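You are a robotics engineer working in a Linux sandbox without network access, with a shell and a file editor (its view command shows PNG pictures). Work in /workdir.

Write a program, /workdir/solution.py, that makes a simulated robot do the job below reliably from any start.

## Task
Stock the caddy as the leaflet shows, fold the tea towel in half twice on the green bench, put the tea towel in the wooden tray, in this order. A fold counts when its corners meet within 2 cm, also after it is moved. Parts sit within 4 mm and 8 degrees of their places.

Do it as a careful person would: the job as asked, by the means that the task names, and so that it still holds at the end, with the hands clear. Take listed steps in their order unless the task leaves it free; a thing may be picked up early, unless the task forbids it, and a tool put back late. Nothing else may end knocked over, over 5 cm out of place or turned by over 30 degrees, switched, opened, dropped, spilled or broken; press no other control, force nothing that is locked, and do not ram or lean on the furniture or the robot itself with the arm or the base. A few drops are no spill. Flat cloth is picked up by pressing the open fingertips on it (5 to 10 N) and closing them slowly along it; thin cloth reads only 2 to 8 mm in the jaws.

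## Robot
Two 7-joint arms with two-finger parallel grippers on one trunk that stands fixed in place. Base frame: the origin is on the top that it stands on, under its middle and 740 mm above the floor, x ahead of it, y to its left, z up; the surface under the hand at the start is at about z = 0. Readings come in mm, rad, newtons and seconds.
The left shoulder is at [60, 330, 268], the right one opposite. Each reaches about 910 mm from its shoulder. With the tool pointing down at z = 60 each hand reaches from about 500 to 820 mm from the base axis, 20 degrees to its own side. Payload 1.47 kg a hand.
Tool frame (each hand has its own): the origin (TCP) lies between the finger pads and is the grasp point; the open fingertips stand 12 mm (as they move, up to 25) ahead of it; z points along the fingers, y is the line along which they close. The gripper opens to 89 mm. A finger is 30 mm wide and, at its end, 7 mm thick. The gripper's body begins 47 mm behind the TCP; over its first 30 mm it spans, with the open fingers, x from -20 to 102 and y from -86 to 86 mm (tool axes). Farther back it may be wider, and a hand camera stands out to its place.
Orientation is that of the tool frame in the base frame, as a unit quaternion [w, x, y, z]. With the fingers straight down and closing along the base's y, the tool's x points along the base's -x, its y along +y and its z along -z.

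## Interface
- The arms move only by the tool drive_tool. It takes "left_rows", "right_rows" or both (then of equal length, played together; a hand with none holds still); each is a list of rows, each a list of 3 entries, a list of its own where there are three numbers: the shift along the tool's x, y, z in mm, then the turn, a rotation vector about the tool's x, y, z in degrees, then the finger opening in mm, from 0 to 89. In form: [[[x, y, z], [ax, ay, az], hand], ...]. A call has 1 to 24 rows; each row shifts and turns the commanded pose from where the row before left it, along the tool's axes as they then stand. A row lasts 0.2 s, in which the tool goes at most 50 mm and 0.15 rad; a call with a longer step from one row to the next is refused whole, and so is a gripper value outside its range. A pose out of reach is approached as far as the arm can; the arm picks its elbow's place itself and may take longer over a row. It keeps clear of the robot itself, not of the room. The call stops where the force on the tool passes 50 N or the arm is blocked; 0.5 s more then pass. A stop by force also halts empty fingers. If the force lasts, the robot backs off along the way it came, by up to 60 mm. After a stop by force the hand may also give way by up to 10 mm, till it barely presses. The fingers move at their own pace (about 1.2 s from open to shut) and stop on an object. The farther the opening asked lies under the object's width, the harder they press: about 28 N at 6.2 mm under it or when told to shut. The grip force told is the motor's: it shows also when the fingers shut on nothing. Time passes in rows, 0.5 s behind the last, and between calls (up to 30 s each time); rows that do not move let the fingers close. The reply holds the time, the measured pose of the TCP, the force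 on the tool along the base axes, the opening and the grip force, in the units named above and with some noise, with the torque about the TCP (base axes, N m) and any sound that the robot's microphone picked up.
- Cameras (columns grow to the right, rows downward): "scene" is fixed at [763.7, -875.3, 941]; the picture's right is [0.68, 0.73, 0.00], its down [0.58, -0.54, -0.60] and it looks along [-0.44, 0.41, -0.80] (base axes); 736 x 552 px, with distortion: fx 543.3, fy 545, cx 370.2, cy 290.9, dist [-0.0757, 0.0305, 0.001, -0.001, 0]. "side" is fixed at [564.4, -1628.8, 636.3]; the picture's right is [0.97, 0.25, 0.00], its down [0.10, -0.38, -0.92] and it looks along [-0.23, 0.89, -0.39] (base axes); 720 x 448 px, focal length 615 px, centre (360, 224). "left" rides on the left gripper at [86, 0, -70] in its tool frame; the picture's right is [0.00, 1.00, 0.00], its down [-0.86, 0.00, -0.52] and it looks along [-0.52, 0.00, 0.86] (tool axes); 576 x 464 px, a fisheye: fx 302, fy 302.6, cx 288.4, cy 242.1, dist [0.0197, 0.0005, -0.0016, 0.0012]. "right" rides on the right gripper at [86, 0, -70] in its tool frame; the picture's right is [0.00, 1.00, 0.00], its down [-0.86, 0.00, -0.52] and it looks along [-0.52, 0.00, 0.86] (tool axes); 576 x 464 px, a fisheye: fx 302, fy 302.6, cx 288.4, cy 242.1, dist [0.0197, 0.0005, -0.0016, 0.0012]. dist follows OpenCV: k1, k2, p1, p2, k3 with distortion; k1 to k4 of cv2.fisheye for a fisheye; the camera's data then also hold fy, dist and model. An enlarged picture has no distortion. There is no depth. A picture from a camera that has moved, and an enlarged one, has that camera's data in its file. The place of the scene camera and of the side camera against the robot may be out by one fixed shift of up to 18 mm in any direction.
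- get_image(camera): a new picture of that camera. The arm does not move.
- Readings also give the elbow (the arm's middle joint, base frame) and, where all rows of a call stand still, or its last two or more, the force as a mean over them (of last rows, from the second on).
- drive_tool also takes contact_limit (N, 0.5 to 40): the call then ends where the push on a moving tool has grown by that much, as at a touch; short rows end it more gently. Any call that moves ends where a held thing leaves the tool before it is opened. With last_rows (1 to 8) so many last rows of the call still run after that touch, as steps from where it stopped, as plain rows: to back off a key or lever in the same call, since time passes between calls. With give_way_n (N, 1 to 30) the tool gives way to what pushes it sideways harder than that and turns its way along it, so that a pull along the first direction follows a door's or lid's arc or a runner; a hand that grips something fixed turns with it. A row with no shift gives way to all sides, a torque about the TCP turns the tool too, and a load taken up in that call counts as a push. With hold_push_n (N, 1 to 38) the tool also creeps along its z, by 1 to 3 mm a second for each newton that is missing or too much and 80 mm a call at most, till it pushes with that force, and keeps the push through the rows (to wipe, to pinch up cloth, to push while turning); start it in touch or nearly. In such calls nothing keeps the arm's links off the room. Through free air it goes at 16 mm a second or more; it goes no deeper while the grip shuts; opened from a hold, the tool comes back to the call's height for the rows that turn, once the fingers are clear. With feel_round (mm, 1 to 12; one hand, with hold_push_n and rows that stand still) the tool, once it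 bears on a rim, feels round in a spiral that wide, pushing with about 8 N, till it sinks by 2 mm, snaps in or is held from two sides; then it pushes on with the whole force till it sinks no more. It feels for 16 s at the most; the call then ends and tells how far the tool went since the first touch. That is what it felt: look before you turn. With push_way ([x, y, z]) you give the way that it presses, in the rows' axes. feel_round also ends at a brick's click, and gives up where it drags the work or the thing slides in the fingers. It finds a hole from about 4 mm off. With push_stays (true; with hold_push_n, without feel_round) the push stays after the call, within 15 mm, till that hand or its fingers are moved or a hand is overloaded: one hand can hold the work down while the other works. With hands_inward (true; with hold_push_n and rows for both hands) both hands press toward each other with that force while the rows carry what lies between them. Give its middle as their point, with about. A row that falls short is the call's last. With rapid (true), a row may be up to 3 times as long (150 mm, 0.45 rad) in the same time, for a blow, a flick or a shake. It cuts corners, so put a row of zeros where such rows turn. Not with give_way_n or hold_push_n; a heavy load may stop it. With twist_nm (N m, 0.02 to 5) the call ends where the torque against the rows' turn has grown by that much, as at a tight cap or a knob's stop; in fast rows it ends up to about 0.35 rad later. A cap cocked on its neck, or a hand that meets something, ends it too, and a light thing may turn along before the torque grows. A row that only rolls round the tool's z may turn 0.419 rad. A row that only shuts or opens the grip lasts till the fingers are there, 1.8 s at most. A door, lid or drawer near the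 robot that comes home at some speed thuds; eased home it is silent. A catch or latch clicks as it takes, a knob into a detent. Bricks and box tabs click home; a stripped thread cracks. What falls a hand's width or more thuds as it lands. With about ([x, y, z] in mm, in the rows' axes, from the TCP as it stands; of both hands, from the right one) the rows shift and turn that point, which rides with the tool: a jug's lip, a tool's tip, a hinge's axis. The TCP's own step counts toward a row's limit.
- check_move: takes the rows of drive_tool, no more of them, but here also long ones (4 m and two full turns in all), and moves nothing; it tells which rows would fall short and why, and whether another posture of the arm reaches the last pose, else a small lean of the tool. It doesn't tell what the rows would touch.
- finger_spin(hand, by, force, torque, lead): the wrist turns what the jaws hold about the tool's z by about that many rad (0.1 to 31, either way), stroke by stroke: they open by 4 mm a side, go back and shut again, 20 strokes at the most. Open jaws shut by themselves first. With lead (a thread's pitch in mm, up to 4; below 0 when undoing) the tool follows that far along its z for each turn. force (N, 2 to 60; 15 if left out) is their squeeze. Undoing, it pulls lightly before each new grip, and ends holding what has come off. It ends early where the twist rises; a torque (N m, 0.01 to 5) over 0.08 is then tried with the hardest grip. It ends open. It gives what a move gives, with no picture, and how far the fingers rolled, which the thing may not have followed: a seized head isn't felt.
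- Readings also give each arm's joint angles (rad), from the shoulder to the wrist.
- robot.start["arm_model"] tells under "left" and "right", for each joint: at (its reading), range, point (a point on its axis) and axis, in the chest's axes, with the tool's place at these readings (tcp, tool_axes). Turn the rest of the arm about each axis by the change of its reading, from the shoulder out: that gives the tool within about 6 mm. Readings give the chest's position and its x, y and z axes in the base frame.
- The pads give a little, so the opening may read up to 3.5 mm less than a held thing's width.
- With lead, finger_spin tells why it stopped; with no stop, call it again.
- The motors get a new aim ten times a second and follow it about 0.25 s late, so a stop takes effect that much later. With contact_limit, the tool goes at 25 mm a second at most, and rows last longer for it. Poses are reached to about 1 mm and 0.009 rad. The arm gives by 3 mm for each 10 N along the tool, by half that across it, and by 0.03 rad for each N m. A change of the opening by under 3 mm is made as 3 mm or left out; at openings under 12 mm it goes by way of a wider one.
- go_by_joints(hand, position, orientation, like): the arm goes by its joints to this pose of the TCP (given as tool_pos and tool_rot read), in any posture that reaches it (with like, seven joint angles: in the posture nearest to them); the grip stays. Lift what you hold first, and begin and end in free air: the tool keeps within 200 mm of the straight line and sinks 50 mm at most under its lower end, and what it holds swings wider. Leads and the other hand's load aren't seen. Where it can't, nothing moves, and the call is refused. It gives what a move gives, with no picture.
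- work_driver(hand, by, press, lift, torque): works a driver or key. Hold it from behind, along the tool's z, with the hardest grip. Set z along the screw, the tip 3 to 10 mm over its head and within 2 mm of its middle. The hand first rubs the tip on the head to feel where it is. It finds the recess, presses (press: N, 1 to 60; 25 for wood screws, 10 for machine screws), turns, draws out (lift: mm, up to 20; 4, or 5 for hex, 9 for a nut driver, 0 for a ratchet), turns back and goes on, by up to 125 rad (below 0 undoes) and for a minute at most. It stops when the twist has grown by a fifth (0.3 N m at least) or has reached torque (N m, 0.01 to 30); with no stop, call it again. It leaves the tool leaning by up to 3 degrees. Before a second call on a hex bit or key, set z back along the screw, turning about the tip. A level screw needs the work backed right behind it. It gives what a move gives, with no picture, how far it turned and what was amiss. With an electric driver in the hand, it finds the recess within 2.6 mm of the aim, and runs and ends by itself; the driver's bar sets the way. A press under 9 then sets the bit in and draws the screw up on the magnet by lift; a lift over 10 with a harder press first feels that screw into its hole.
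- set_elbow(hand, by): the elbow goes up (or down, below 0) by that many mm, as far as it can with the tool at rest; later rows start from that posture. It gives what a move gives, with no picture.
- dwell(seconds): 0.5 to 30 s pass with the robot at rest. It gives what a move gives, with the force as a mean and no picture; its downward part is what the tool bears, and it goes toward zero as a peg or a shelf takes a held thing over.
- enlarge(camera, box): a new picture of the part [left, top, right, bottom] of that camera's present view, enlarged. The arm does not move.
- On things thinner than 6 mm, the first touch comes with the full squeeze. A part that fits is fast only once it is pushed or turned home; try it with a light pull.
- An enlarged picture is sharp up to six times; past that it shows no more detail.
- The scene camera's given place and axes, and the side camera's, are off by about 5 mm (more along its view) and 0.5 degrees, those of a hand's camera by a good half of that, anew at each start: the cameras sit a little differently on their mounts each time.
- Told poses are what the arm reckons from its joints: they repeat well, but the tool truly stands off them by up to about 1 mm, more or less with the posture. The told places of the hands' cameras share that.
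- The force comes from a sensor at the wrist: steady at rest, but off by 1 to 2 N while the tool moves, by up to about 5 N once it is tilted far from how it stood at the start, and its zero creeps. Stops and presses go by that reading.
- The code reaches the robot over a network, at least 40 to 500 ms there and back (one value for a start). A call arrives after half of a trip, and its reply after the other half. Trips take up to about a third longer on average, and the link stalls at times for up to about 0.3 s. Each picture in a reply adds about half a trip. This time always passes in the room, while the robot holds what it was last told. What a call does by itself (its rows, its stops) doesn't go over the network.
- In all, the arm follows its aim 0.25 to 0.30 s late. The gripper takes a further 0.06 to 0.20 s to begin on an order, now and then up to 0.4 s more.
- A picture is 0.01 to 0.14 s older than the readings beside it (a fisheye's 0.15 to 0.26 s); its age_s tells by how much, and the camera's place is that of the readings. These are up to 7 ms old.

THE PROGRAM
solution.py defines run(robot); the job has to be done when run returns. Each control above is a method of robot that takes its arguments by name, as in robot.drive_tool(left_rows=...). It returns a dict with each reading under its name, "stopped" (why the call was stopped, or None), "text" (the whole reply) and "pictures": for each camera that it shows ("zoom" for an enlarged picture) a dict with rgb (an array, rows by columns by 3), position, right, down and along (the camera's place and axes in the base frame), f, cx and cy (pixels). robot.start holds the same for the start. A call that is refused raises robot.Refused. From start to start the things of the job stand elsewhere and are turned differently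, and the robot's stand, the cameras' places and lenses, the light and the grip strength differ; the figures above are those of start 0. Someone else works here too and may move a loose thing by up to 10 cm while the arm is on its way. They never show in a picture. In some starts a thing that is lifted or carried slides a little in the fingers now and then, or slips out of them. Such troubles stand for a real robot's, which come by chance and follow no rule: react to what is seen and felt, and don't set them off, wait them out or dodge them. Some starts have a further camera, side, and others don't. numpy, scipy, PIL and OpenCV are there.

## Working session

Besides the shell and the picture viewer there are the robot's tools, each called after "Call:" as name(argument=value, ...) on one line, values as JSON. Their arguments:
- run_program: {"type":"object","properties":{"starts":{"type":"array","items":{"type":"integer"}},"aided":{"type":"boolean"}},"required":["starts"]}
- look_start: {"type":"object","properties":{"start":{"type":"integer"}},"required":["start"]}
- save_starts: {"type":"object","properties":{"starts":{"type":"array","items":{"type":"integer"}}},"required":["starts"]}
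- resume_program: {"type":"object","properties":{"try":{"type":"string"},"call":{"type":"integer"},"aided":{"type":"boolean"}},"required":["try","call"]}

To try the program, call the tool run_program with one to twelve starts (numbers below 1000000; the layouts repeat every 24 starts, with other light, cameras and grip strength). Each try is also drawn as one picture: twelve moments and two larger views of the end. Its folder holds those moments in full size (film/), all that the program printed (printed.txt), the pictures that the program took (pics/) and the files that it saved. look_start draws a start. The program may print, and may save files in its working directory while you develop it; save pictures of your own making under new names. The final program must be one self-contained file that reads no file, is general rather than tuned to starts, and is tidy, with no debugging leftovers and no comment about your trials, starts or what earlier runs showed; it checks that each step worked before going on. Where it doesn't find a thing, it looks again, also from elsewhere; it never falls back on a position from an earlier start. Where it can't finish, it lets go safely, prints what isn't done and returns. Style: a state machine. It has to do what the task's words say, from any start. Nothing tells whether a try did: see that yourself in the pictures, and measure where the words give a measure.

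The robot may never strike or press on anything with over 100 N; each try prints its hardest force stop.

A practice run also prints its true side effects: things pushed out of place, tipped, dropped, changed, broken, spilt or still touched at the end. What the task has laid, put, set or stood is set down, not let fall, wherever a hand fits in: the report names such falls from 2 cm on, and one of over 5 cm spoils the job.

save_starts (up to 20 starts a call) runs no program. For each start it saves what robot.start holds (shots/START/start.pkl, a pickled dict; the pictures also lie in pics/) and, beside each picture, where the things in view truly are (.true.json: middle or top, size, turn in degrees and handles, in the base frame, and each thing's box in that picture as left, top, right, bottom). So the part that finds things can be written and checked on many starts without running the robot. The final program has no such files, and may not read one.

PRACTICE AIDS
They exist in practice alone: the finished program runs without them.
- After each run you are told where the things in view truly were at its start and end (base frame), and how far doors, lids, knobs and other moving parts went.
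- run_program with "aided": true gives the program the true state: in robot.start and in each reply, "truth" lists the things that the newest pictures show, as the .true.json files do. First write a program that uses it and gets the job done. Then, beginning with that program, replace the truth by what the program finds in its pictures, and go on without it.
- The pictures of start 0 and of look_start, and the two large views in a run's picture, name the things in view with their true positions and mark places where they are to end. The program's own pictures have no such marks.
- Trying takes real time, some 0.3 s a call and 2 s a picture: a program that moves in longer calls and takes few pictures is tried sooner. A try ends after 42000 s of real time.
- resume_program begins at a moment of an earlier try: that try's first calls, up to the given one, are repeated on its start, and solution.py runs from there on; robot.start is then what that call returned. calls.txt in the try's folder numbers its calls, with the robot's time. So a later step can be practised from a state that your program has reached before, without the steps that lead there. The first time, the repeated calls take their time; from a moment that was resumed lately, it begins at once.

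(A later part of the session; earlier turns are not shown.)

```bash
cd /workdir && wc -l src/* dev/*.py && cat dev/mk2.sh dev/log.py
```

```text
    24 src/p0_head.py
   148 src/p1_geom.py
   131 src/p2_things.py
   227 src/p3_plan.py
    70 src/p4_move.py
   219 src/p5_pic.py
   204 src/p6_find.py
   307 src/p7_stock.py
    27 src/p9_run.py
   136 dev/base.py
    72 dev/base2.py
    68 dev/cad1.py
    88 dev/cad2.py
    16 dev/data.py
    54 dev/exp3.py
    54 dev/exp4.py
    85 dev/exp5.py
    81 dev/exp6.py
    24 dev/exp7.py
    34 dev/kin.py
    12 dev/lay.py
    59 dev/log.py
    50 dev/mock.py
    34 dev/mock2.py
    16 dev/mont.py
    22 dev/mot.py
    11 dev/truth.py
    22 dev/util.py
    24 dev/vis.py
  2319 total
#!/bin/bash
# mk2.sh files...  (src parts + dev files)
cd /workdir; cat src/p*.py > solution.py; for f in "$@"; do cat dev/$f >> solution.py; done; python3 -m py_compile solution.py

# ---- dev logging
import pickle as _pk, builtins as _b
def log(*a):
    with open('log.txt', 'a') as f: _b.print(*a, file=f)
print = lambda *a: log('## PRINT', *a)
np.set_printoptions(suppress=True, precision=2, linewidth=200)
SHOTS = []; CTX = {}
def _rec(robot, name):
    f = getattr(robot, name)
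    def g(**k):
        r = f(**k); A = CTX.get('arms')
        if name in ('get_image', 'enlarge'):
            T = r.get('truth'); T = T['things'] if isinstance(T, dict) else T
            ps = [{k: v for k, v in p.items() if k != 'rgb'} for p in r['pictures'].values()]
            if name == 'enlarge' and SHOTS and k['camera'] == 'right': SHOTS[-1]['pics'] += ps
            elif k['camera'] == 'right':
                J = CTX.get('job'); m = CTX['eyes'].mount
                SHOTS.append(dict(tag=CTX.get('state'), truth=T, reading={k: v for k, v in A.reading.items() if k not in ('truth', 'pictures')}, pics=ps, mount=(m.p, m.R), job=_pk.dumps(plain({k: v for k, v in vars(J).items() if k not in ('arms', 'eyes', 'kinematics', 'way')}))))
            _pk.dump(SHOTS, open('shots.pkl', 'wb')); log('   pic', len(SHOTS)-1, name)
        else:
            hs = [h for h in HANDS if h+'_rows' in k or k.get('hand') == h]
            log('  ', name[:5], r['clock'], *['%s n%d %s F%s g%s(%s) q%s' % (h[0], len(k.get(h+'_rows', [])), r[h+'_tool_pos'], r[h+'_wrist_force'], r[h+'_finger_gap'], r[h+'_finger_force'], np.round(r[h+'_joint angles'], 1).tolist()) for h in hs], (r['stopped'] or '')[:90], 'HEARD' if 'heard' in r['text'] else '')
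        return r
    return g
def plain(x):
    if isinstance(x, Pose): return ('Pose', x.p, x.R)
    if isinstance(x, Part): return ('Part', x.kind.name, x.foot, x.axis)
    if isinstance(x, Hole): return ('Hole', HOLES.index(x))
    if isinstance(x, Kind): return ('Kind', x.name)
    if isinstance(x, dict): return {plain(k): plain(v) for k, v in x.items()}
    if isinstance(x, list): return [plain(v) for v in x]
    return x if isinstance(x, (int, float, str, np.ndarray, type(None), tuple)) else None
class Spy:
    def __init__(s, robot):
        s.start, s.Refused = robot.start, robot.Refused
        for n in ('drive_tool', 'go_by_joints', 'get_image', 'enlarge', 'dwell', 'set_elbow'): setattr(s, n, _rec(robot, n))
def _state(cls, n):
    f = getattr(cls, n)
    def g(self):
        CTX.update(state=n, job=self, arms=self.arms, eyes=self.eyes); log('>>', n, self.arms.reading['clock'], getattr(getattr(getattr(self, 'part', None), 'kind', None), 'name', '') if n in ('approach', 'insert', 'set_aside') else '')
        return f(self)
    g.__name__ = n; setattr(cls, n, g)
for _c in [globals()[n] for n in ('Stocking', 'Folding') if n in globals()]:
    _names = list(vars(_c)); _first = _names.index('get_bearings' if _c.__name__ == 'Stocking' else 'look_over')
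    for _n in _names[_first:]:
        if not _n.startswith('_'): _state(_c, _n)
def _tell(n, show):
    f = globals()[n]
    def g(*a):
        r = f(*a); log('     ', n, *show(r, a)); return r
    globals()[n] = g
_tell('fit_load', lambda r, a: (r[0].foot, r[0].axis, 'd', r[0].foot-a[2].foot, '%.1fdeg fit %.2f' % (angle_between(r[0].axis, a[2].axis), r[1])))
_tell('fit_caddy', lambda r, a: (r[0].p, 'd', r[0].p-a[1].p, 'fit %.2f' % r[1]))
_tell('find_part', lambda r, a: (r[0].kind.name, r[0].middle, '%.0fdeg fit %.2f' % (r[0].lean, r[1])))
_tell('calibrate', lambda r, a: (r[1].p, np.degrees(turn_of(r[1].R)), r[2]))
_run = run
def run(robot):
    _run(Spy(robot)); log('## END')
```

```bash
cd /workdir && cat src/p0*.py src/p1*.py src/p2*.py src/p3*.py
```

```text
"""Stocks the paint caddy, folds the tea towel in half twice and lays it in the wooden tray.

Lengths are in mm and angles in degrees, in the base frame, unless said otherwise.
"""
import contextlib
import copy
import itertools
import time
from dataclasses import dataclass, replace
from functools import cached_property

import cv2
import numpy as np
from scipy import ndimage
from scipy.spatial.transform import Rotation

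HANDS = ("left", "right")
UP = np.array([0.0, 0.0, 1.0])


class Trouble(Exception):
    """A step did not work out; the message says what was seen or felt."""


# ------------------------------------------------------------------------------------ geometry

CORNERS = np.array([(1, 1), (-1, 1), (-1, -1), (1, -1)])


def vec(*values):
    return np.array(values, float)


def unit(vector):
    return vector / np.linalg.norm(vector, axis=-1, keepdims=True)


def length(vector):
    return float(np.linalg.norm(vector))


def heading(angle):
    """The level unit vector at this angle from the base's x."""
    return vec(np.cos(np.radians(angle)), np.sin(np.radians(angle)), 0)


def angle_of(vector):
    return float(np.degrees(np.arctan2(vector[1], vector[0])))


def angle_between(a, b):
    return float(np.degrees(np.arctan2(length(np.cross(a, b)), np.dot(a, b))))


def wrapped(angle):
    return (angle + 180) % 360 - 180


def rotation(vector):
    """The matrix of a rotation vector (rad)."""
    return cv2.Rodrigues(np.asarray(vector, float))[0]


def turn_of(matrix):
    """The rotation vector (rad) of a matrix."""
    return Rotation.from_matrix(matrix).as_rotvec()


def swing(start, end):
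    """The least rotation vector (rad) that takes one direction into another."""
    normal = np.cross(start, end)
    return normal / max(length(normal), 1e-12) * np.radians(angle_between(start, end))


def across(axis):
    """Two unit vectors square to the axis and to each other."""
    first = unit(np.cross(axis, np.eye(3)[np.argmin(np.abs(axis))]))
    return first, np.cross(axis, first)


def grid(first, second):
    return np.stack(np.meshgrid(first, second, indexing="ij"), -1).reshape(-1, 2)


def at_height(points, height):
    return np.column_stack([points, np.full(len(points), height)])


def circle(count):
    angles = np.linspace(0, 2 * np.pi, count, endpoint=False)
    return np.column_stack([np.cos(angles), np.sin(angles), np.zeros(count)])


def hanging(camera_side, lean=0.0, toward=0.0):
    """Tool axes, fingers down, with the camera on one side and the wrist leaning to a heading."""
    side = heading(camera_side)
    upright = np.column_stack([side, np.cross(-UP, side), -UP])
    return rotation(np.radians(lean) * np.cross(UP, heading(toward))) @ upright


def fingertip(opening):
    """How far the fingertips stand ahead of the TCP; they swing on links as they close."""
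    return float(np.sqrt(55.0 ** 2 - (opening / 2 - 8.2) ** 2) - 30)


@dataclass(frozen=True)
class Pose:
    p: np.ndarray
    R: np.ndarray

    def outer(self, points):
        """Takes points from this frame into the base frame."""
        return np.asarray(points) @ self.R.T + self.p

    def inner(self, points):
        """Takes points from the base frame into this frame."""
        return (np.asarray(points) - self.p) @ self.R

    def moved(self, shift):
        return Pose(self.p + shift, self.R)

    def raised(self, height):
        return self.moved(height * UP)

    def backed(self, distance):
        return self.moved(-distance * self.R[:, 2])


ORIGIN = Pose(np.zeros(3), np.eye(3))


def level_pose(x, y, angle):
    return Pose(vec(x, y, 0), rotation(np.radians(angle) * UP))


def fingertips_at(point, axes, opening):
    """The tool pose that has the middle between the fingertips at this point."""
    return Pose(np.asarray(point, float), axes).backed(fingertip(opening))


def split_axes(axes):
    """Tool axes as a lean (rotation vector) and the camera's side before leaning."""
    lean = swing(-UP, axes[:, 2])
    return lean, angle_of(rotation(-lean) @ axes[:, 0])


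def blend(start, end, shares, long_way=False):
    """Poses between two poses: lean and roll change evenly, the roll by the short or long way."""
    (lean0, side0), (lean1, side1) = split_axes(start.R), split_axes(end.R)
    roll = wrapped(side1 - side0)
    if long_way:
        roll -= 360 * np.sign(roll)
    return [Pose(start.p + s * (end.p - start.p), rotation(lean0 + s * (lean1 - lean0)) @ hanging(side0 + s * roll))
            for s in shares]


def rows_needed(start, end, step, turn=0.12):
    """How many rows the way between two poses takes, at a step (mm) and a turn (rad) a row."""
    (lean0, side0), (lean1, side1) = split_axes(start.R), split_axes(end.R)
    angle = np.hypot(length(lean1 - lean0), np.radians(wrapped(side1 - side0)))
    return max(1, int(np.ceil(max(length(end.p - start.p) / step, angle / turn))))


def stepped(poses, step=40.0):
    """The poses, one a row, that lead through the given ones; the first is left out."""
    rows = []
    for start, end in zip(poses, poses[1:]):
        count = rows_needed(start, end, step)
        rows += blend(start, end, np.arange(1, count + 1) / count)
    return rows


# -------------------------------------------------------------------------------------- things

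@dataclass(frozen=True)
class Kind:
    """A round part, measured from its foot: the end that goes into the caddy."""
    name: str
    bands: tuple        # (from, to, radius, colour)
    seams: tuple        # (where, radius) of lines round it
    ends: tuple         # (where, radius, rounding) of its ends
    mouth: float        # the radius of the opening in its top, if it has one
    grip: float         # where the fingertips reach down to when it stands
    width: float        # what the fingers close on there

    @property
    def radius(self):
        return self.bands[0][2]

    @property
    def height(self):
        return self.bands[-1][1]

    @property
    def colour(self):
        return self.bands[0][3]

    def beyond(self, depth):
        """What is left to see of it when it is sunk so deep."""
        return replace(self, bands=tuple((max(start, depth), end, *rest) for start, end, *rest in self.bands if end > depth),
                       seams=tuple(seam for seam in self.seams if seam[0] > depth), ends=self.ends[1:])


def bottle(colour):
    return Kind(f"{colour} bottle",
                bands=((0, 16.4, 16.5, colour), (16.4, 52.5, 16.7, "white"), (52.5, 82, 16.5, colour),
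                       (82, 100, 12.9, "white")),
                seams=((16.4, 16.7), (52.5, 16.7), (82, 12.9)), ends=((0, 16.5, 3), (101, 12.9, 0.5)),
                mouth=0, grip=84, width=25)


BRUSH = Kind("brush", bands=((0, 106, 6.0, "yellow"), (106, 130, 5.0, None), (130, 143, 4.0, "wood"),
                             (143, 150, 2.0, None)),
             seams=((105.6, 5.9), (129, 4.5)), ends=((0, 6.0, 3.3),), mouth=0, grip=92, width=12)
BEAKER = Kind("beaker", bands=((0, 70, 25.0, "blue"),), seams=(), ends=((0, 25.0, 2), (70, 25.0, 0.5)),
              mouth=22, grip=40, width=50)
BOTTLES = {colour: bottle(colour) for colour in ("purple", "orange", "black")}


@dataclass(frozen=True)
class Part:
    kind: Kind
    foot: np.ndarray
    axis: np.ndarray

    def at(self, distance):
        return self.foot + np.multiply.outer(distance, self.axis)

    @property
    def middle(self):
        return self.at(self.kind.height / 2)

    @property
    def lean(self):
        return angle_between(self.axis, UP)

    @property
    def frame(self):
        return Pose(self.foot, np.column_stack([*across(self.axis), self.axis]))

    def relative_to(self, pose):
        return Part(self.kind, pose.inner(self.foot), self.axis @ pose.R)

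    def carried_by(self, pose):
        return Part(self.kind, pose.outer(self.foot), pose.R @ self.axis)

    def skin(self):
        """Points spread over the part's surface."""
        first, second = across(self.axis)
        rings = []
        for start, end, radius, _ in self.kind.bands:
            angles = np.linspace(0, 2 * np.pi, max(6, int(radius)), endpoint=False)
            ring = radius * (np.outer(np.cos(angles), first) + np.outer(np.sin(angles), second))
            rings += [self.at(s) + ring for s in np.linspace(start, end, int((end - start) / 10) + 2)]
        return np.vstack(rings + [self.at(self.kind.height)])


@dataclass(frozen=True)
class Hole:
    """A hole in the caddy's frame, whose x runs along the caddy, away from the beaker's hole."""
    x: float
    y: float
    radius: float
    floor: float

    @property
    def depth(self):
        return CADDY_TOP - self.floor


REST_TOP = 16.0
CADDY_SIZE = (240.0, 112.0)
CADDY_TOP = 45.0
BEAKER_HOLE = Hole(-85, -18, 25.5, 20)
BOTTLE_HOLES = tuple(Hole(x, -18, 17.1, 20) for x in (-20, 36, 92))
BRUSH_HOLES = tuple(Hole(x, 34, 6.5, 8) for x in (-20, 36, 92))
HOLES = (BEAKER_HOLE,) + BOTTLE_HOLES + BRUSH_HOLES

# The leaflet stands aslant. Its frame lies on the bench under the middle of its lower edge, and
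# SHEET has its x along that edge and its y up the page. PLAN is the caddy as drawn from above.
SHEET = Pose(vec(0, 0, 5), rotation(np.radians((60, 0, 0))))
SHEET_SIZE = (420.0, 300.0)
PLAN_MIDDLE, PLAN_SCALE = vec(134.2, 63.8), 0.51


def mouth_of(caddy, hole):
    return caddy.outer(vec(hole.x, hole.y, CADDY_TOP))


def seated(kind, caddy, hole):
    return Part(kind, caddy.outer(vec(hole.x, hole.y, hole.floor)), UP)


def caddy_skin(caddy):
    top = grid(np.linspace(-0.5, 0.5, 21), np.linspace(-0.5, 0.5, 10)) * CADDY_SIZE
    return caddy.outer(at_height(top, CADDY_TOP))


def leaflet_skin(leaflet):
    page = grid(np.linspace(-0.5, 0.5, 22), np.linspace(0, 1, 16)) * SHEET_SIZE
    return leaflet.outer(SHEET.outer(at_height(page, 0)))


# ------------------------------------------------------------------------------------ planning

ELBOW_BACK_LIMIT = -90.0        # the walls behind the bench and to its left
ELBOW_LEFT_LIMIT = 400.0
JAW_PLAY = 12.0                 # by how much the jaws open wider than a part that they go round
LEAST_ROOM = 6.0                # between the hand and other things
AMPLE_ROOM = 18.0
APPROACH = 70.0                 # how far above a grasp the hand stops to look
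CARRY_HEIGHT = 60.0
HOVER = 16.0                    # how far above the caddy's top a part stops to be lined up


class Kinematics:
    """One arm's joints, to foresee the postures that it takes along a way."""

    def __init__(self, start, hand):
        model, chest = start["arm_model"][hand], vec(*start["chest position"])
        self.rest, self.range = np.array(model["at"]), np.array(model["range"])
        self.points, self.axes = np.array(model["point"]) + chest, unit(np.array(model["axis"]))
        self.tool = Pose(np.array(model["tcp"]) + chest, np.array(model["tool_axes"]).T)

    def forward(self, joints):
        """The tool's pose, and a point and the axis of each joint."""
        turned, shifted, points, axes = np.eye(3), np.zeros(3), [], []
        for point, axis, angle in zip(self.points, self.axes, joints - self.rest):
            points.append(turned @ point + shifted)
            axes.append(turned @ axis)
            turned = turned @ rotation(axis * angle)
            shifted = points[-1] - turned @ point
        return Pose(turned @ self.tool.p + shifted, turned @ self.tool.R), np.array(points), np.array(axes)

    def solve(self, pose, joints, tries=25):
        """The joints nearest to the given ones that reach the pose and their points, or None."""
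        for _ in range(tries):
            tool, points, axes = self.forward(joints)
            error = np.r_[(pose.p - tool.p) / 300, cv2.Rodrigues(pose.R @ tool.R.T)[0].ravel()]
            if np.abs(error).max() < 3e-3:
                return joints, points
            jacobian = np.vstack([np.cross(axes, tool.p - points).T / 300, axes.T])
            error *= min(1.0, 0.2 / length(error))
            change = jacobian.T @ np.linalg.solve(jacobian @ jacobian.T + 1e-3 * np.eye(6), error)
            joints = np.clip(joints + change, *self.range.T)
        return None

    def follow(self, poses, joints, obstacles):
        """The joints after these poses; None if one is out of reach or the arm meets something."""
        for pose in poses:
            solution = self.solve(pose, joints)
            if solution is None:
                return None
            jump = np.abs(solution[0] - joints).max()
            joints, points = solution
            slack = np.minimum(joints - self.range[:, 0], self.range[:, 1] - joints).min()
            if (slack < 0.06 or jump > 0.5 or joints[3] > 2.9 or joints[5] < 0.2
                    or length(points[5] - points[0]) > 635
                    or points[2:4, 0].min() < ELBOW_BACK_LIMIT or points[2:4, 1].max() > ELBOW_LEFT_LIMIT
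                    or points[3:, 2].min() < 100
                    or min(distance_to_line(obstacles, *points[[i, i + 1]]) for i in (3, 4, 5)) < 65):
                return None
        return joints


def distance_to_line(points, start, end):
    way = end - start
    shares = np.clip((points - start) @ way / max(way @ way, 1e-9), 0, 1)
    return np.sqrt(((points - start - shares[:, None] * way) ** 2).sum(1).min(initial=1e9))


def hand_boxes(opening):
    """Boxes round one half of the hand: least and greatest x, y and z in the tool frame."""
    tip, pad = fingertip(opening), opening / 2
    return np.array([
        [(-15, pad, tip - 10), (15, pad + 7, tip)],             # fingertip
        [(-15, pad, tip - 38), (15, pad + 14, tip - 10)],       # finger
        [(-17, pad, tip - 56), (17, pad + 28, tip - 38)],       # finger joint
        [(-17, 0, -77), (17, 52 + 0.4 * opening, tip - 56)],    # links
        [(-22, 0, -100), (32, 52, -47)],                        # body
        [(-33, 0, -160), (41, 52, -100)],
        [(-54, 0, -130), (-31, 24, -86)],                       # plug
        [(30, 0, -135), (108, 14, -68)],                        # camera
        [(-45, 0, -290), (45, 45, -160)]], float)               # wrist


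def clearance(poses, opening, obstacles, load=None):
    """The least distance of the obstacles from the hand, and from its load, at these poses."""
    boxes = hand_boxes(opening)
    middles, halves = boxes.mean(1), (boxes[:, 1] - boxes[:, 0]) / 2
    least = 100.0
    for pose in poses:
        points = pose.inner(obstacles)
        if load is not None:
            least = min(least, distance_to_line(points, load.foot, load.at(load.kind.height)) - load.kind.radius)
        points[:, 1] = np.abs(points[:, 1])
        points = points[points[:, 1] < 140]
        beyond = np.maximum(np.abs(points[:, None] - middles) - halves, 0)
        least = min(least, np.sqrt((beyond ** 2).sum(2).min(initial=1e9)))
        upward = np.abs(pose.R[2]) * (1, -1, 1)
        lowest = pose.p[2] + middles @ (pose.R[2, 0], upward[1], pose.R[2, 2]) - halves @ np.abs(upward)
        least = min(least, lowest[2:].min())
    return least


def detours(start, end):
    """Ways between two poses, ever higher: arches, and ways straight up, across and down."""
    shares = np.linspace(0, 1, 6)
    for rise, long_way in itertools.product((0, 40, 80, 130, 180), (False, True)):
        inner = blend(start, end, shares, long_way)[1:-1]
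        yield [start, *[pose.raised(rise) for pose in inner], end]
        top = max(start.p[2], end.p[2]) + rise
        yield [start, *blend(*[pose.raised(top - pose.p[2]) for pose in (start, end)], shares, long_way), end]


def route(kinematics, joints, start, end, opening, obstacles, load=None):
    """A free way between two poses, as (poses, joints at its end); or None."""
    wanted = min(25.0, 0.8 * clearance([start, end], opening, obstacles, load))
    for corners in detours(start, end):
        poses = stepped(corners)
        if clearance(poses, opening, obstacles, load) >= wanted:
            reached = kinematics.follow(poses, joints, obstacles)
            if reached is not None:
                return poses, reached
    return None


def grip_width(load):
    """What the fingers close on: a part that was taken aslant is held by its body."""
    return load.kind.width if load.axis[2] < -0.9 else 2 * load.kind.radius


def over(grasp, distance):
    """The pose over a grasp from which the fingers come down without a sideways sweep."""
    closing = grasp.R[:, 1]
    return grasp.moved(distance * unit(UP - closing[2] * closing))


def grasps(part):
    """Tool poses that grip the part, each with a small charge for being less handy."""
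    kind = part.kind
    if part.lean < 30:
        upright = rotation(swing(UP, part.axis))
        return [(fingertips_at(part.at(kind.grip), upright @ hanging(side), kind.width), abs(side) / 90)
                for side in range(-180, 180, 15)]
    # A lying part is taken aslant, so that the hand comes from above also when the part stands.
    options = []
    along = part.at(min(71.0, 0.9 * kind.height))
    for slant, roll in itertools.product((45, 38, 31, 52), (0, -12, 12, -24, 24)):
        closing = rotation(np.radians(roll) * part.axis) @ unit(np.cross(part.axis, UP))
        upward = np.cross(closing, part.axis)
        z = -np.sin(np.radians(slant)) * part.axis - np.cos(np.radians(slant)) * upward
        x = -np.cos(np.radians(slant)) * part.axis + np.sin(np.radians(slant)) * upward
        depth = min(13.0, along[2] - 2.0) - (kind.radius + 14) * abs(closing[2]) * 0.6
        axes = np.column_stack([x, np.cross(z, x), z])
        pose = fingertips_at(along - depth * upward + 15 * x, axes, 2 * kind.radius)
        options.append((pose, abs(slant - 45) / 5 + abs(roll) / 3))
    return options


def standing(load, foot, axes):
    """The tool pose, with axes near the given ones, that stands its load upright on a point."""
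    axes = rotation(swing(axes @ load.axis, UP)) @ axes
    return Pose(foot - axes @ load.foot, axes)


def way_off(pose):
    """The way on which the open fingers leave a part that they have set down."""
    return [pose, pose.backed(40), pose.backed(40).raised(90)]


def landings(load, foot, obstacles):
    """Tool poses that stand the load on this point, the best first, each with its merit."""
    options = []
    for side in range(-180, 180, 15):
        pose = standing(load, foot, hanging(side))
        room = clearance([pose.raised(70), pose.raised(30), *way_off(pose)], grip_width(load) + 8, obstacles)
        if room > LEAST_ROOM:
            options.append((pose, min(room, AMPLE_ROOM) - abs(side) / 90))
    return sorted(options, key=lambda option: -option[1])


def above(landing, load, height=HOVER):
    """The pose over a landing in which the load's foot is so much higher than the caddy."""
    return landing.raised(CADDY_TOP + height - load.carried_by(landing).foot[2])


def way_to_land(kinematics, joints, start, load, options, obstacles):
    """The way to the pose above the first of these landings that the arm can do, or None."""
    for landing, _ in options:
        high = above(landing, load, HOVER + 16)
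        found = route(kinematics, joints, start, high, grip_width(load), obstacles, load)
        if found and kinematics.follow(stepped([high, *way_off(landing)]), found[1], obstacles) is not None:
            return found[0] + stepped([high, above(landing, load)], 8)
    return None


def lifted(grasp, load):
    """The pose over a grasp in which the load hangs clear of what stands on the bench."""
    return over(grasp, max(30.0, CARRY_HEIGHT - load.carried_by(grasp).skin()[:, 2].min()))


def choose_grasp(kinematics, joints, start, choices):
    """The best grasp that the arm can carry through, among choices of (part, foot, obstacles).

    Gives the part, the foot, the grasp and the way to the pose above it, or None.
    """
    options = []
    for part, foot, obstacles in choices:
        ends = {}
        for grasp, charge in grasps(part):
            load = part.relative_to(grasp)
            room = clearance([over(grasp, d) for d in (0, 30, APPROACH)], grip_width(load) + JAW_PLAY, obstacles)
            if room > LEAST_ROOM:
                slant = round(load.axis[2], 2)
                if slant not in ends:
                    ends[slant] = landings(load, foot, obstacles)[:6]
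                if ends[slant]:
                    merit = min(room, AMPLE_ROOM) - charge + ends[slant][0][1]
                    options.append((merit, part, foot, obstacles, grasp, ends[slant]))
    for _, part, foot, obstacles, grasp, ends in sorted(options, key=lambda option: -option[0])[:30]:
        load, approach = part.relative_to(grasp), over(grasp, APPROACH)
        found = route(kinematics, joints, start, approach, grip_width(load) + JAW_PLAY,
                      np.vstack([obstacles, part.skin()]))
        reached = found and kinematics.follow(stepped([approach, grasp, lifted(grasp, load)]), found[1], obstacles)
        if reached is not None and way_to_land(kinematics, reached, lifted(grasp, load), load, ends, obstacles):
            return part, foot, grasp, found[0]
    return None
```

```bash
cd /workdir && cat src/p4*.py src/p5*.py
```

```text
# -------------------------------------------------------------------------------------- motion

class Arms:
    """Drives the tools along poses and keeps the latest readings."""

    def __init__(self, robot):
        self.robot, self.reading = robot, robot.start
        self.opening = {hand: min(89.0, self.gap(hand)) for hand in HANDS}

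    def pose(self, hand):
        w, x, y, z = self.reading[f"{hand}_tool_rot"]
        return Pose(vec(*self.reading[f"{hand}_tool_pos"]), Rotation.from_quat([x, y, z, w]).as_matrix())

    def joints(self, hand):
        return vec(*self.reading[f"{hand}_joint angles"])

    def gap(self, hand):
        return self.reading[f"{hand}_finger_gap"]

    def force(self, hand):
        return vec(*self.reading[f"{hand}_wrist_force"])

    def play(self, ways, openings=None, **options):
        """Plays poses, one a row, for each hand; tells why the robot stopped early, or None."""
        rows = {}
        for hand, poses in ways.items():
            asked = np.broadcast_to(self.opening[hand] if openings is None else openings, len(poses))
            rows[hand] = [[a.inner(b.p).tolist(), np.degrees(turn_of(a.R.T @ b.R)).tolist(), float(opening)]
                          for a, b, opening in zip([self.pose(hand), *poses], poses, asked)]
        count = len(next(iter(rows.values())))
        for chunk in np.array_split(np.arange(count), -(-count // 24)):
            self.reading = self.robot.drive_tool(
                **{f"{hand}_rows": rows[hand][chunk[0]:chunk[-1] + 1] for hand in rows}, **options)
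            self.opening.update({hand: rows[hand][chunk[-1]][2] for hand in rows})
            if self.reading["stopped"]:
                break
        return self.reading["stopped"]

    def follow(self, ways, openings=None):
        """Plays poses through free air; the hands have to arrive."""
        stopped = self.play(ways, openings)
        for hand, poses in ways.items():
            if stopped or length(self.pose(hand).p - poses[-1].p) > 8:
                raise Trouble(stopped or f"the {hand} hand fell short of its aim")

    def move(self, hand, *poses, step=40.0, opening=None):
        self.follow({hand: stepped([self.pose(hand), *poses], step)}, opening)

    def feel(self, hand, pose, step, limit):
        """Goes toward a pose until the hand meets something; tells how far it stayed away."""
        self.play({hand: stepped([self.pose(hand), pose], step)}, contact_limit=limit)
        return length(self.pose(hand).p - pose.p)

    def grip(self, hand, opening):
        """Moves the fingers alone, and tells where they have come to rest."""
        self.play({hand: [self.pose(hand)] * 2}, opening)
        return self.gap(hand)

    def take_posture(self, hand, joints):
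        """Swings the elbow, with the tool high and free, to be near these joints if it can."""
        pose = self.pose(hand)
        if np.abs(self.joints(hand) - joints).max() > 0.3:
            with contextlib.suppress(self.robot.Refused):
                self.reading = self.robot.go_by_joints(
                    hand=hand, position=pose.p.tolist(), like=list(joints),
                    orientation=np.roll(Rotation.from_matrix(pose.R).as_quat(), 1).tolist())


# ------------------------------------------------------------------------------------ pictures

# Logarithms of red over green, blue over green and brightness, counted from the bench's green:
# their means and their spreads.
COLOURS = {
    "green": ((0.0, 0.0, -0.1), (0.06, 0.06, 0.6)),
    "white": ((0.24, 0.14, 0.2), (0.08, 0.11, 0.45)),
    "black": ((0.15, 0.05, -1.1), (0.14, 0.16, 0.4)),
    "wood": ((0.51, -0.18, 0.15), (0.09, 0.12, 0.35)),
    "dark wood": ((0.55, -0.19, -0.9), (0.12, 0.14, 0.5)),
    "yellow": ((0.41, -0.85, 0.3), (0.10, 0.35, 0.4)),
    "orange": ((0.88, -0.70, 0.3), (0.18, 0.35, 0.5)),
    "red": ((1.0, 0.13, 0.2), (0.25, 0.12, 0.5)),
    "purple": ((0.58, 0.79, -0.1), (0.18, 0.25, 0.6)),
    "blue": ((-0.4, 0.42, -0.1), (0.24, 0.16, 0.7))}


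class Picture:
    """A picture and its camera; mount is the camera's true pose within its told one."""

    def __init__(self, data, mount=ORIGIN, covers=()):
        self.data, self.covers = data, covers
        self.rgb = cv2.GaussianBlur(data["rgb"].astype(np.float32), (0, 0), 0.6)
        told = Pose(vec(*data["position"]), np.column_stack([data["right"], data["down"], data["along"]]))
        self.camera = Pose(told.outer(mount.p), told.R @ mount.R)
        self.focal, self.centre = vec(data["f"], data.get("fy", data["f"])), vec(data["cx"], data["cy"])

    def without(self, covers):
        """The same picture, but for what these clouds of points cover."""
        other = copy.copy(self)
        other.likeness, other.covers = self.likeness, [*self.covers, *covers]
        vars(other).pop("clear", None)
        return other

    def project(self, points):
        x, y, z = np.moveaxis(self.camera.inner(points), -1, 0)
        model, k = self.data.get("model"), self.data.get("dist")
        if model == "fisheye":
            radius = np.maximum(np.hypot(x, y), 1e-9)
            angle = np.minimum(np.arctan2(radius, z), 1.5)
            scale = angle * np.polyval([*k[::-1], 1], angle ** 2) / radius
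            x, y = x * scale, y * scale
        else:
            x, y = x / np.maximum(z, 1), y / np.maximum(z, 1)
            if model:
                square = np.minimum(x * x + y * y, 2)
                scale = np.polyval([k[4], k[1], k[0], 1], square)
                x, y = (x * scale + 2 * k[2] * x * y + k[3] * (square + 2 * x * x),
                        y * scale + k[2] * (square + 2 * y * y) + 2 * k[3] * x * y)
        return np.stack([x, y], -1) * self.focal + self.centre

    def cells(self, points):
        """The row and the column at which points show, or of the border where they lie outside."""
        pixels = np.clip(self.project(points) + 0.5, 0, vec(*self.rgb.shape[1::-1]) - 1).astype(int)
        return pixels[..., 1], pixels[..., 0]

    @cached_property
    def clear(self):
        """Where the picture shows the room: not its border, its dark corners or what covers it."""
        mask = np.zeros(self.rgb.shape[:2], np.uint8)
        mask[3:-3, 3:-3] = 1
        if self.data.get("model") == "fisheye":
            rows, columns = np.indices(mask.shape)
            mask[np.hypot(columns - self.centre[0], rows - self.centre[1]) > 1.05 * self.focal[0]] = 0
        for points in self.covers:
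            cv2.fillConvexPoly(mask, cv2.convexHull(self.project(points).clip(-9e3, 9e3).astype(np.int32)), 0)
        return mask.astype(bool)

    @cached_property
    def likeness(self):
        """For each pixel and each of the COLOURS, how sure it is to have that colour."""
        red, green, blue = np.moveaxis(np.log(self.rgb + 8), -1, 0)
        traits = np.dstack([red - green, blue - green, np.maximum(red, np.maximum(green, blue))])
        bench = traits[(traits[..., 0] < -0.1) & (traits[..., 1] < -0.1) & (green > 4)]
        traits -= np.median(bench, 0) if len(bench) > 2000 else (-0.19, -0.26, 5.0)
        odds = np.dstack([(1 + (((traits - mean) / spread) ** 2).sum(2) / 8) ** -6 for mean, spread in COLOURS.values()])
        return (odds / (odds.sum(2, keepdims=True) + 2e-3)).astype(np.float32)

    def shows(self, colours, cells=(slice(None), slice(None))):
        """How sure these cells, or all, are to have one of the colours."""
        return sum(self.likeness[(*cells, list(COLOURS).index(colour))] for colour in colours)

    def edges(self, points, tangents, reach):
        """The picture's edges within reach (mm) of these points.

        Gives a pixel on each edge, the edge's normal in the picture, and whether there is one.
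        """
        pixels = self.project(points)
        along = unit(self.project(points + 0.2 * tangents) - pixels + 1e-9)
        normals = along[:, ::-1] * (1, -1)
        span = np.maximum(reach * self.focal[0] / np.linalg.norm(points - self.camera.p, axis=1), 1.5)
        offsets = np.arange(-int(span.max()) - 4, int(span.max()) + 5.0)
        lines = pixels[:, None] + offsets[:, None] * normals[:, None]
        profiles = np.mean([cv2.remap(self.rgb, (lines + shift * along[:, None]).astype(np.float32), None,
                                      cv2.INTER_LINEAR, borderMode=cv2.BORDER_REPLICATE) for shift in (-2, 0, 2)], 0)
        slopes = np.linalg.norm(ndimage.gaussian_filter1d(profiles, 0.9, axis=1, order=1), axis=2)
        before, at, after = slopes[:, :-2], slopes[:, 1:-1], slopes[:, 2:]
        places = offsets[1:-1] + 0.5 * (after - before) / np.maximum(2 * at - before - after, 1e-6)
        strength = at / (profiles.mean((1, 2))[:, None] + 40)
        peaks = (at >= before) & (at > after) & (strength > 0.025) & (np.abs(places) < span[:, None])
        merit = peaks * np.minimum(strength, 0.2) ** 0.5 * np.exp(-np.minimum((places / span[:, None]) ** 2, 9))
        best = np.take_along_axis(places * peaks, merit.argmax(1)[:, None], 1)
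        return pixels + best * normals, normals, peaks.any(1)


def fit_edges(pictures, outline, spreads, reaches):
    """Fits values, which start at zero, so that an outline lies on the pictures' edges.

    outline(values, picture) gives points, their tangents and which of them face the camera.
    Returns the values and the share of the outline that lies on edges.
    """
    spreads = np.asarray(spreads, float)
    values, support = np.zeros(len(spreads)), 0.0
    for reach in reaches:
        errors, slopes, slack, expected = [np.zeros(0)], [np.zeros((0, len(values)))], [np.zeros(0)], 1
        for picture in pictures:
            points, tangents, facing = outline(values, picture)
            used = np.flatnonzero(facing & picture.clear[picture.cells(points)])
            if not len(used):
                continue
            expected += len(used)
            pixels, normals, found = picture.edges(points[used], tangents[used], reach)
            scale = np.linalg.norm(points[used] - picture.camera.p, axis=1) / picture.focal[0]
            noise = np.hypot(0.12, 0.6 * scale)
            misses = np.array([((picture.project(outline(values + step, picture)[0][used]) - pixels) * normals).sum(1)
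                               for step in np.vstack([0 * values, 0.01 * np.diag(spreads)])]) * scale / noise
            errors.append(misses[0, found])
            slopes.append((misses[1:] - misses[0]).T[found] / 0.01)
            slack.append(np.maximum(1.0, 0.25 * reach / noise[found]))
        errors, slopes, slack = np.concatenate(errors), np.vstack(slopes), np.concatenate(slack)
        change = np.zeros(len(values))
        for _ in range(6):
            weights = (1 + ((errors + slopes @ change) / slack) ** 2 / 2) ** -2 / slack ** 2
            change = -np.linalg.solve((slopes.T * weights) @ slopes + np.eye(len(values)),
                                      (slopes.T * weights) @ errors + values / spreads)
        values = values + change * spreads
        support = (np.abs(errors + slopes @ change) < 2).sum() / expected
    return values, support


def match(pictures, patches, places, axes):
    """How well coloured patches agree with the pictures, at each of many poses of their frame.

    A patch is (colours, points, normals). Each patch has to agree; what can't be seen counts little.
    """
    scores = np.ones(len(places))
    for colours, points, normals in patches:
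        points = points @ axes.transpose(0, 2, 1) + places[:, None]
        normals = np.broadcast_to(normals, points.shape[1:]) @ axes.transpose(0, 2, 1)
        agreed, weight = 0.0, 0.0
        for picture in pictures:
            cells = picture.cells(points)
            seen = np.clip(3 * (unit(picture.camera.p - points) * normals).sum(2) - 0.5, 0, 1) * picture.clear[cells]
            agreed += (seen * picture.shows(colours, cells)).mean(1)
            weight += seen.mean(1)
        scores *= (agreed + 0.005) / (weight + 0.02)
    return scores ** (1 / len(patches))


def hand_covers(pose, opening):
    """Points round the fingers and the body of a hand, which hide things from its camera."""
    boxes = hand_boxes(opening)[:5]
    boxes[:4, 0, 1] = opening / 2 - 2
    lattice = np.array(list(itertools.product(np.linspace(0, 1, 5), repeat=3)))
    return [pose.outer((low + lattice * (high - low)) * (1, side, 1)) for low, high in boxes for side in (-1, 1)]


def search(pictures, patches, posture, area, step, turn):
    """Where in an area (its least and greatest x and y) these patches match best: (pose, score).

    Their frame keeps the posture's height and slant. It is tried wherever the first patch's
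    colour shows, at steps in mm and in degrees.
    """
    pivot = posture.outer(patches[0][1]).mean(0)
    spots = at_height(grid(*[np.arange(low, high, step) for low, high in zip(*area)]), pivot[2])
    votes = 0
    for picture in pictures:
        cells, shown = picture.cells(spots), picture.shows(patches[0][0]) * picture.clear > 0.7
        votes += picture.clear[cells] * np.where(ndimage.maximum_filter(shown, 13)[cells], 2, -1)

    def poses(trials):
        spins = Rotation.from_rotvec(np.outer(np.radians(trials[:, 2]), UP)).as_matrix()
        return spins @ (posture.p - pivot) + at_height(trials[:, :2], pivot[2]), spins @ posture.R

    def scores(trials):
        batches = np.array_split(trials, len(trials) // 2000 + 1)
        return np.concatenate([match(pictures, patches, *poses(batch)) for batch in batches])

    trials = np.array([(x, y, angle) for x, y, _ in spots[votes > 0] for angle in range(0, 360, turn)] or [pivot])
    seeds, dice = trials[np.argsort(-scores(trials))[:16]], np.random.default_rng(0)
    for scale in (0.8, 0.6, 0.4, 0.3, 0.2):
        trials = seeds[:, None] + scale * dice.normal(size=(len(seeds), 30, 3)) * (step, step, turn % 360)
        trials[:, 0] = seeds
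        marks = scores(trials.reshape(-1, 3)).reshape(len(seeds), -1)
        seeds = trials[np.arange(len(seeds)), marks.argmax(1)]
    places, axes = poses(seeds[[marks.max(1).argmax()]])
    return Pose(places[0], axes[0]), marks.max()


class Eyes:
    """Takes pictures with the right hand's camera."""

    def __init__(self, robot, arms):
        self.robot, self.arms, self.mount = robot, arms, ORIGIN

    def look(self):
        time.sleep(0.2)     # a picture lags behind the arm
        return Picture(self.robot.get_image(camera="right")["pictures"]["right"], self.mount,
                       hand_covers(self.arms.pose("right"), self.arms.gap("right")))

    def zoom(self, view, points):
        """An enlarged picture of the part of the present view in which these points lie."""
        pixels, size = view.project(points), vec(*view.rgb.shape[1::-1])
        half = np.clip(np.ptp(pixels, axis=0).max() / 2 + 14, 48, size.min() / 2 - 2)
        middle = np.clip((pixels.min(0) + pixels.max(0)) / 2, half, size - half)
        box = np.r_[middle - half, middle + half].astype(int).tolist()
        return Picture(self.robot.enlarge(camera="right", box=box)["pictures"]["zoom"], self.mount, view.covers)
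```

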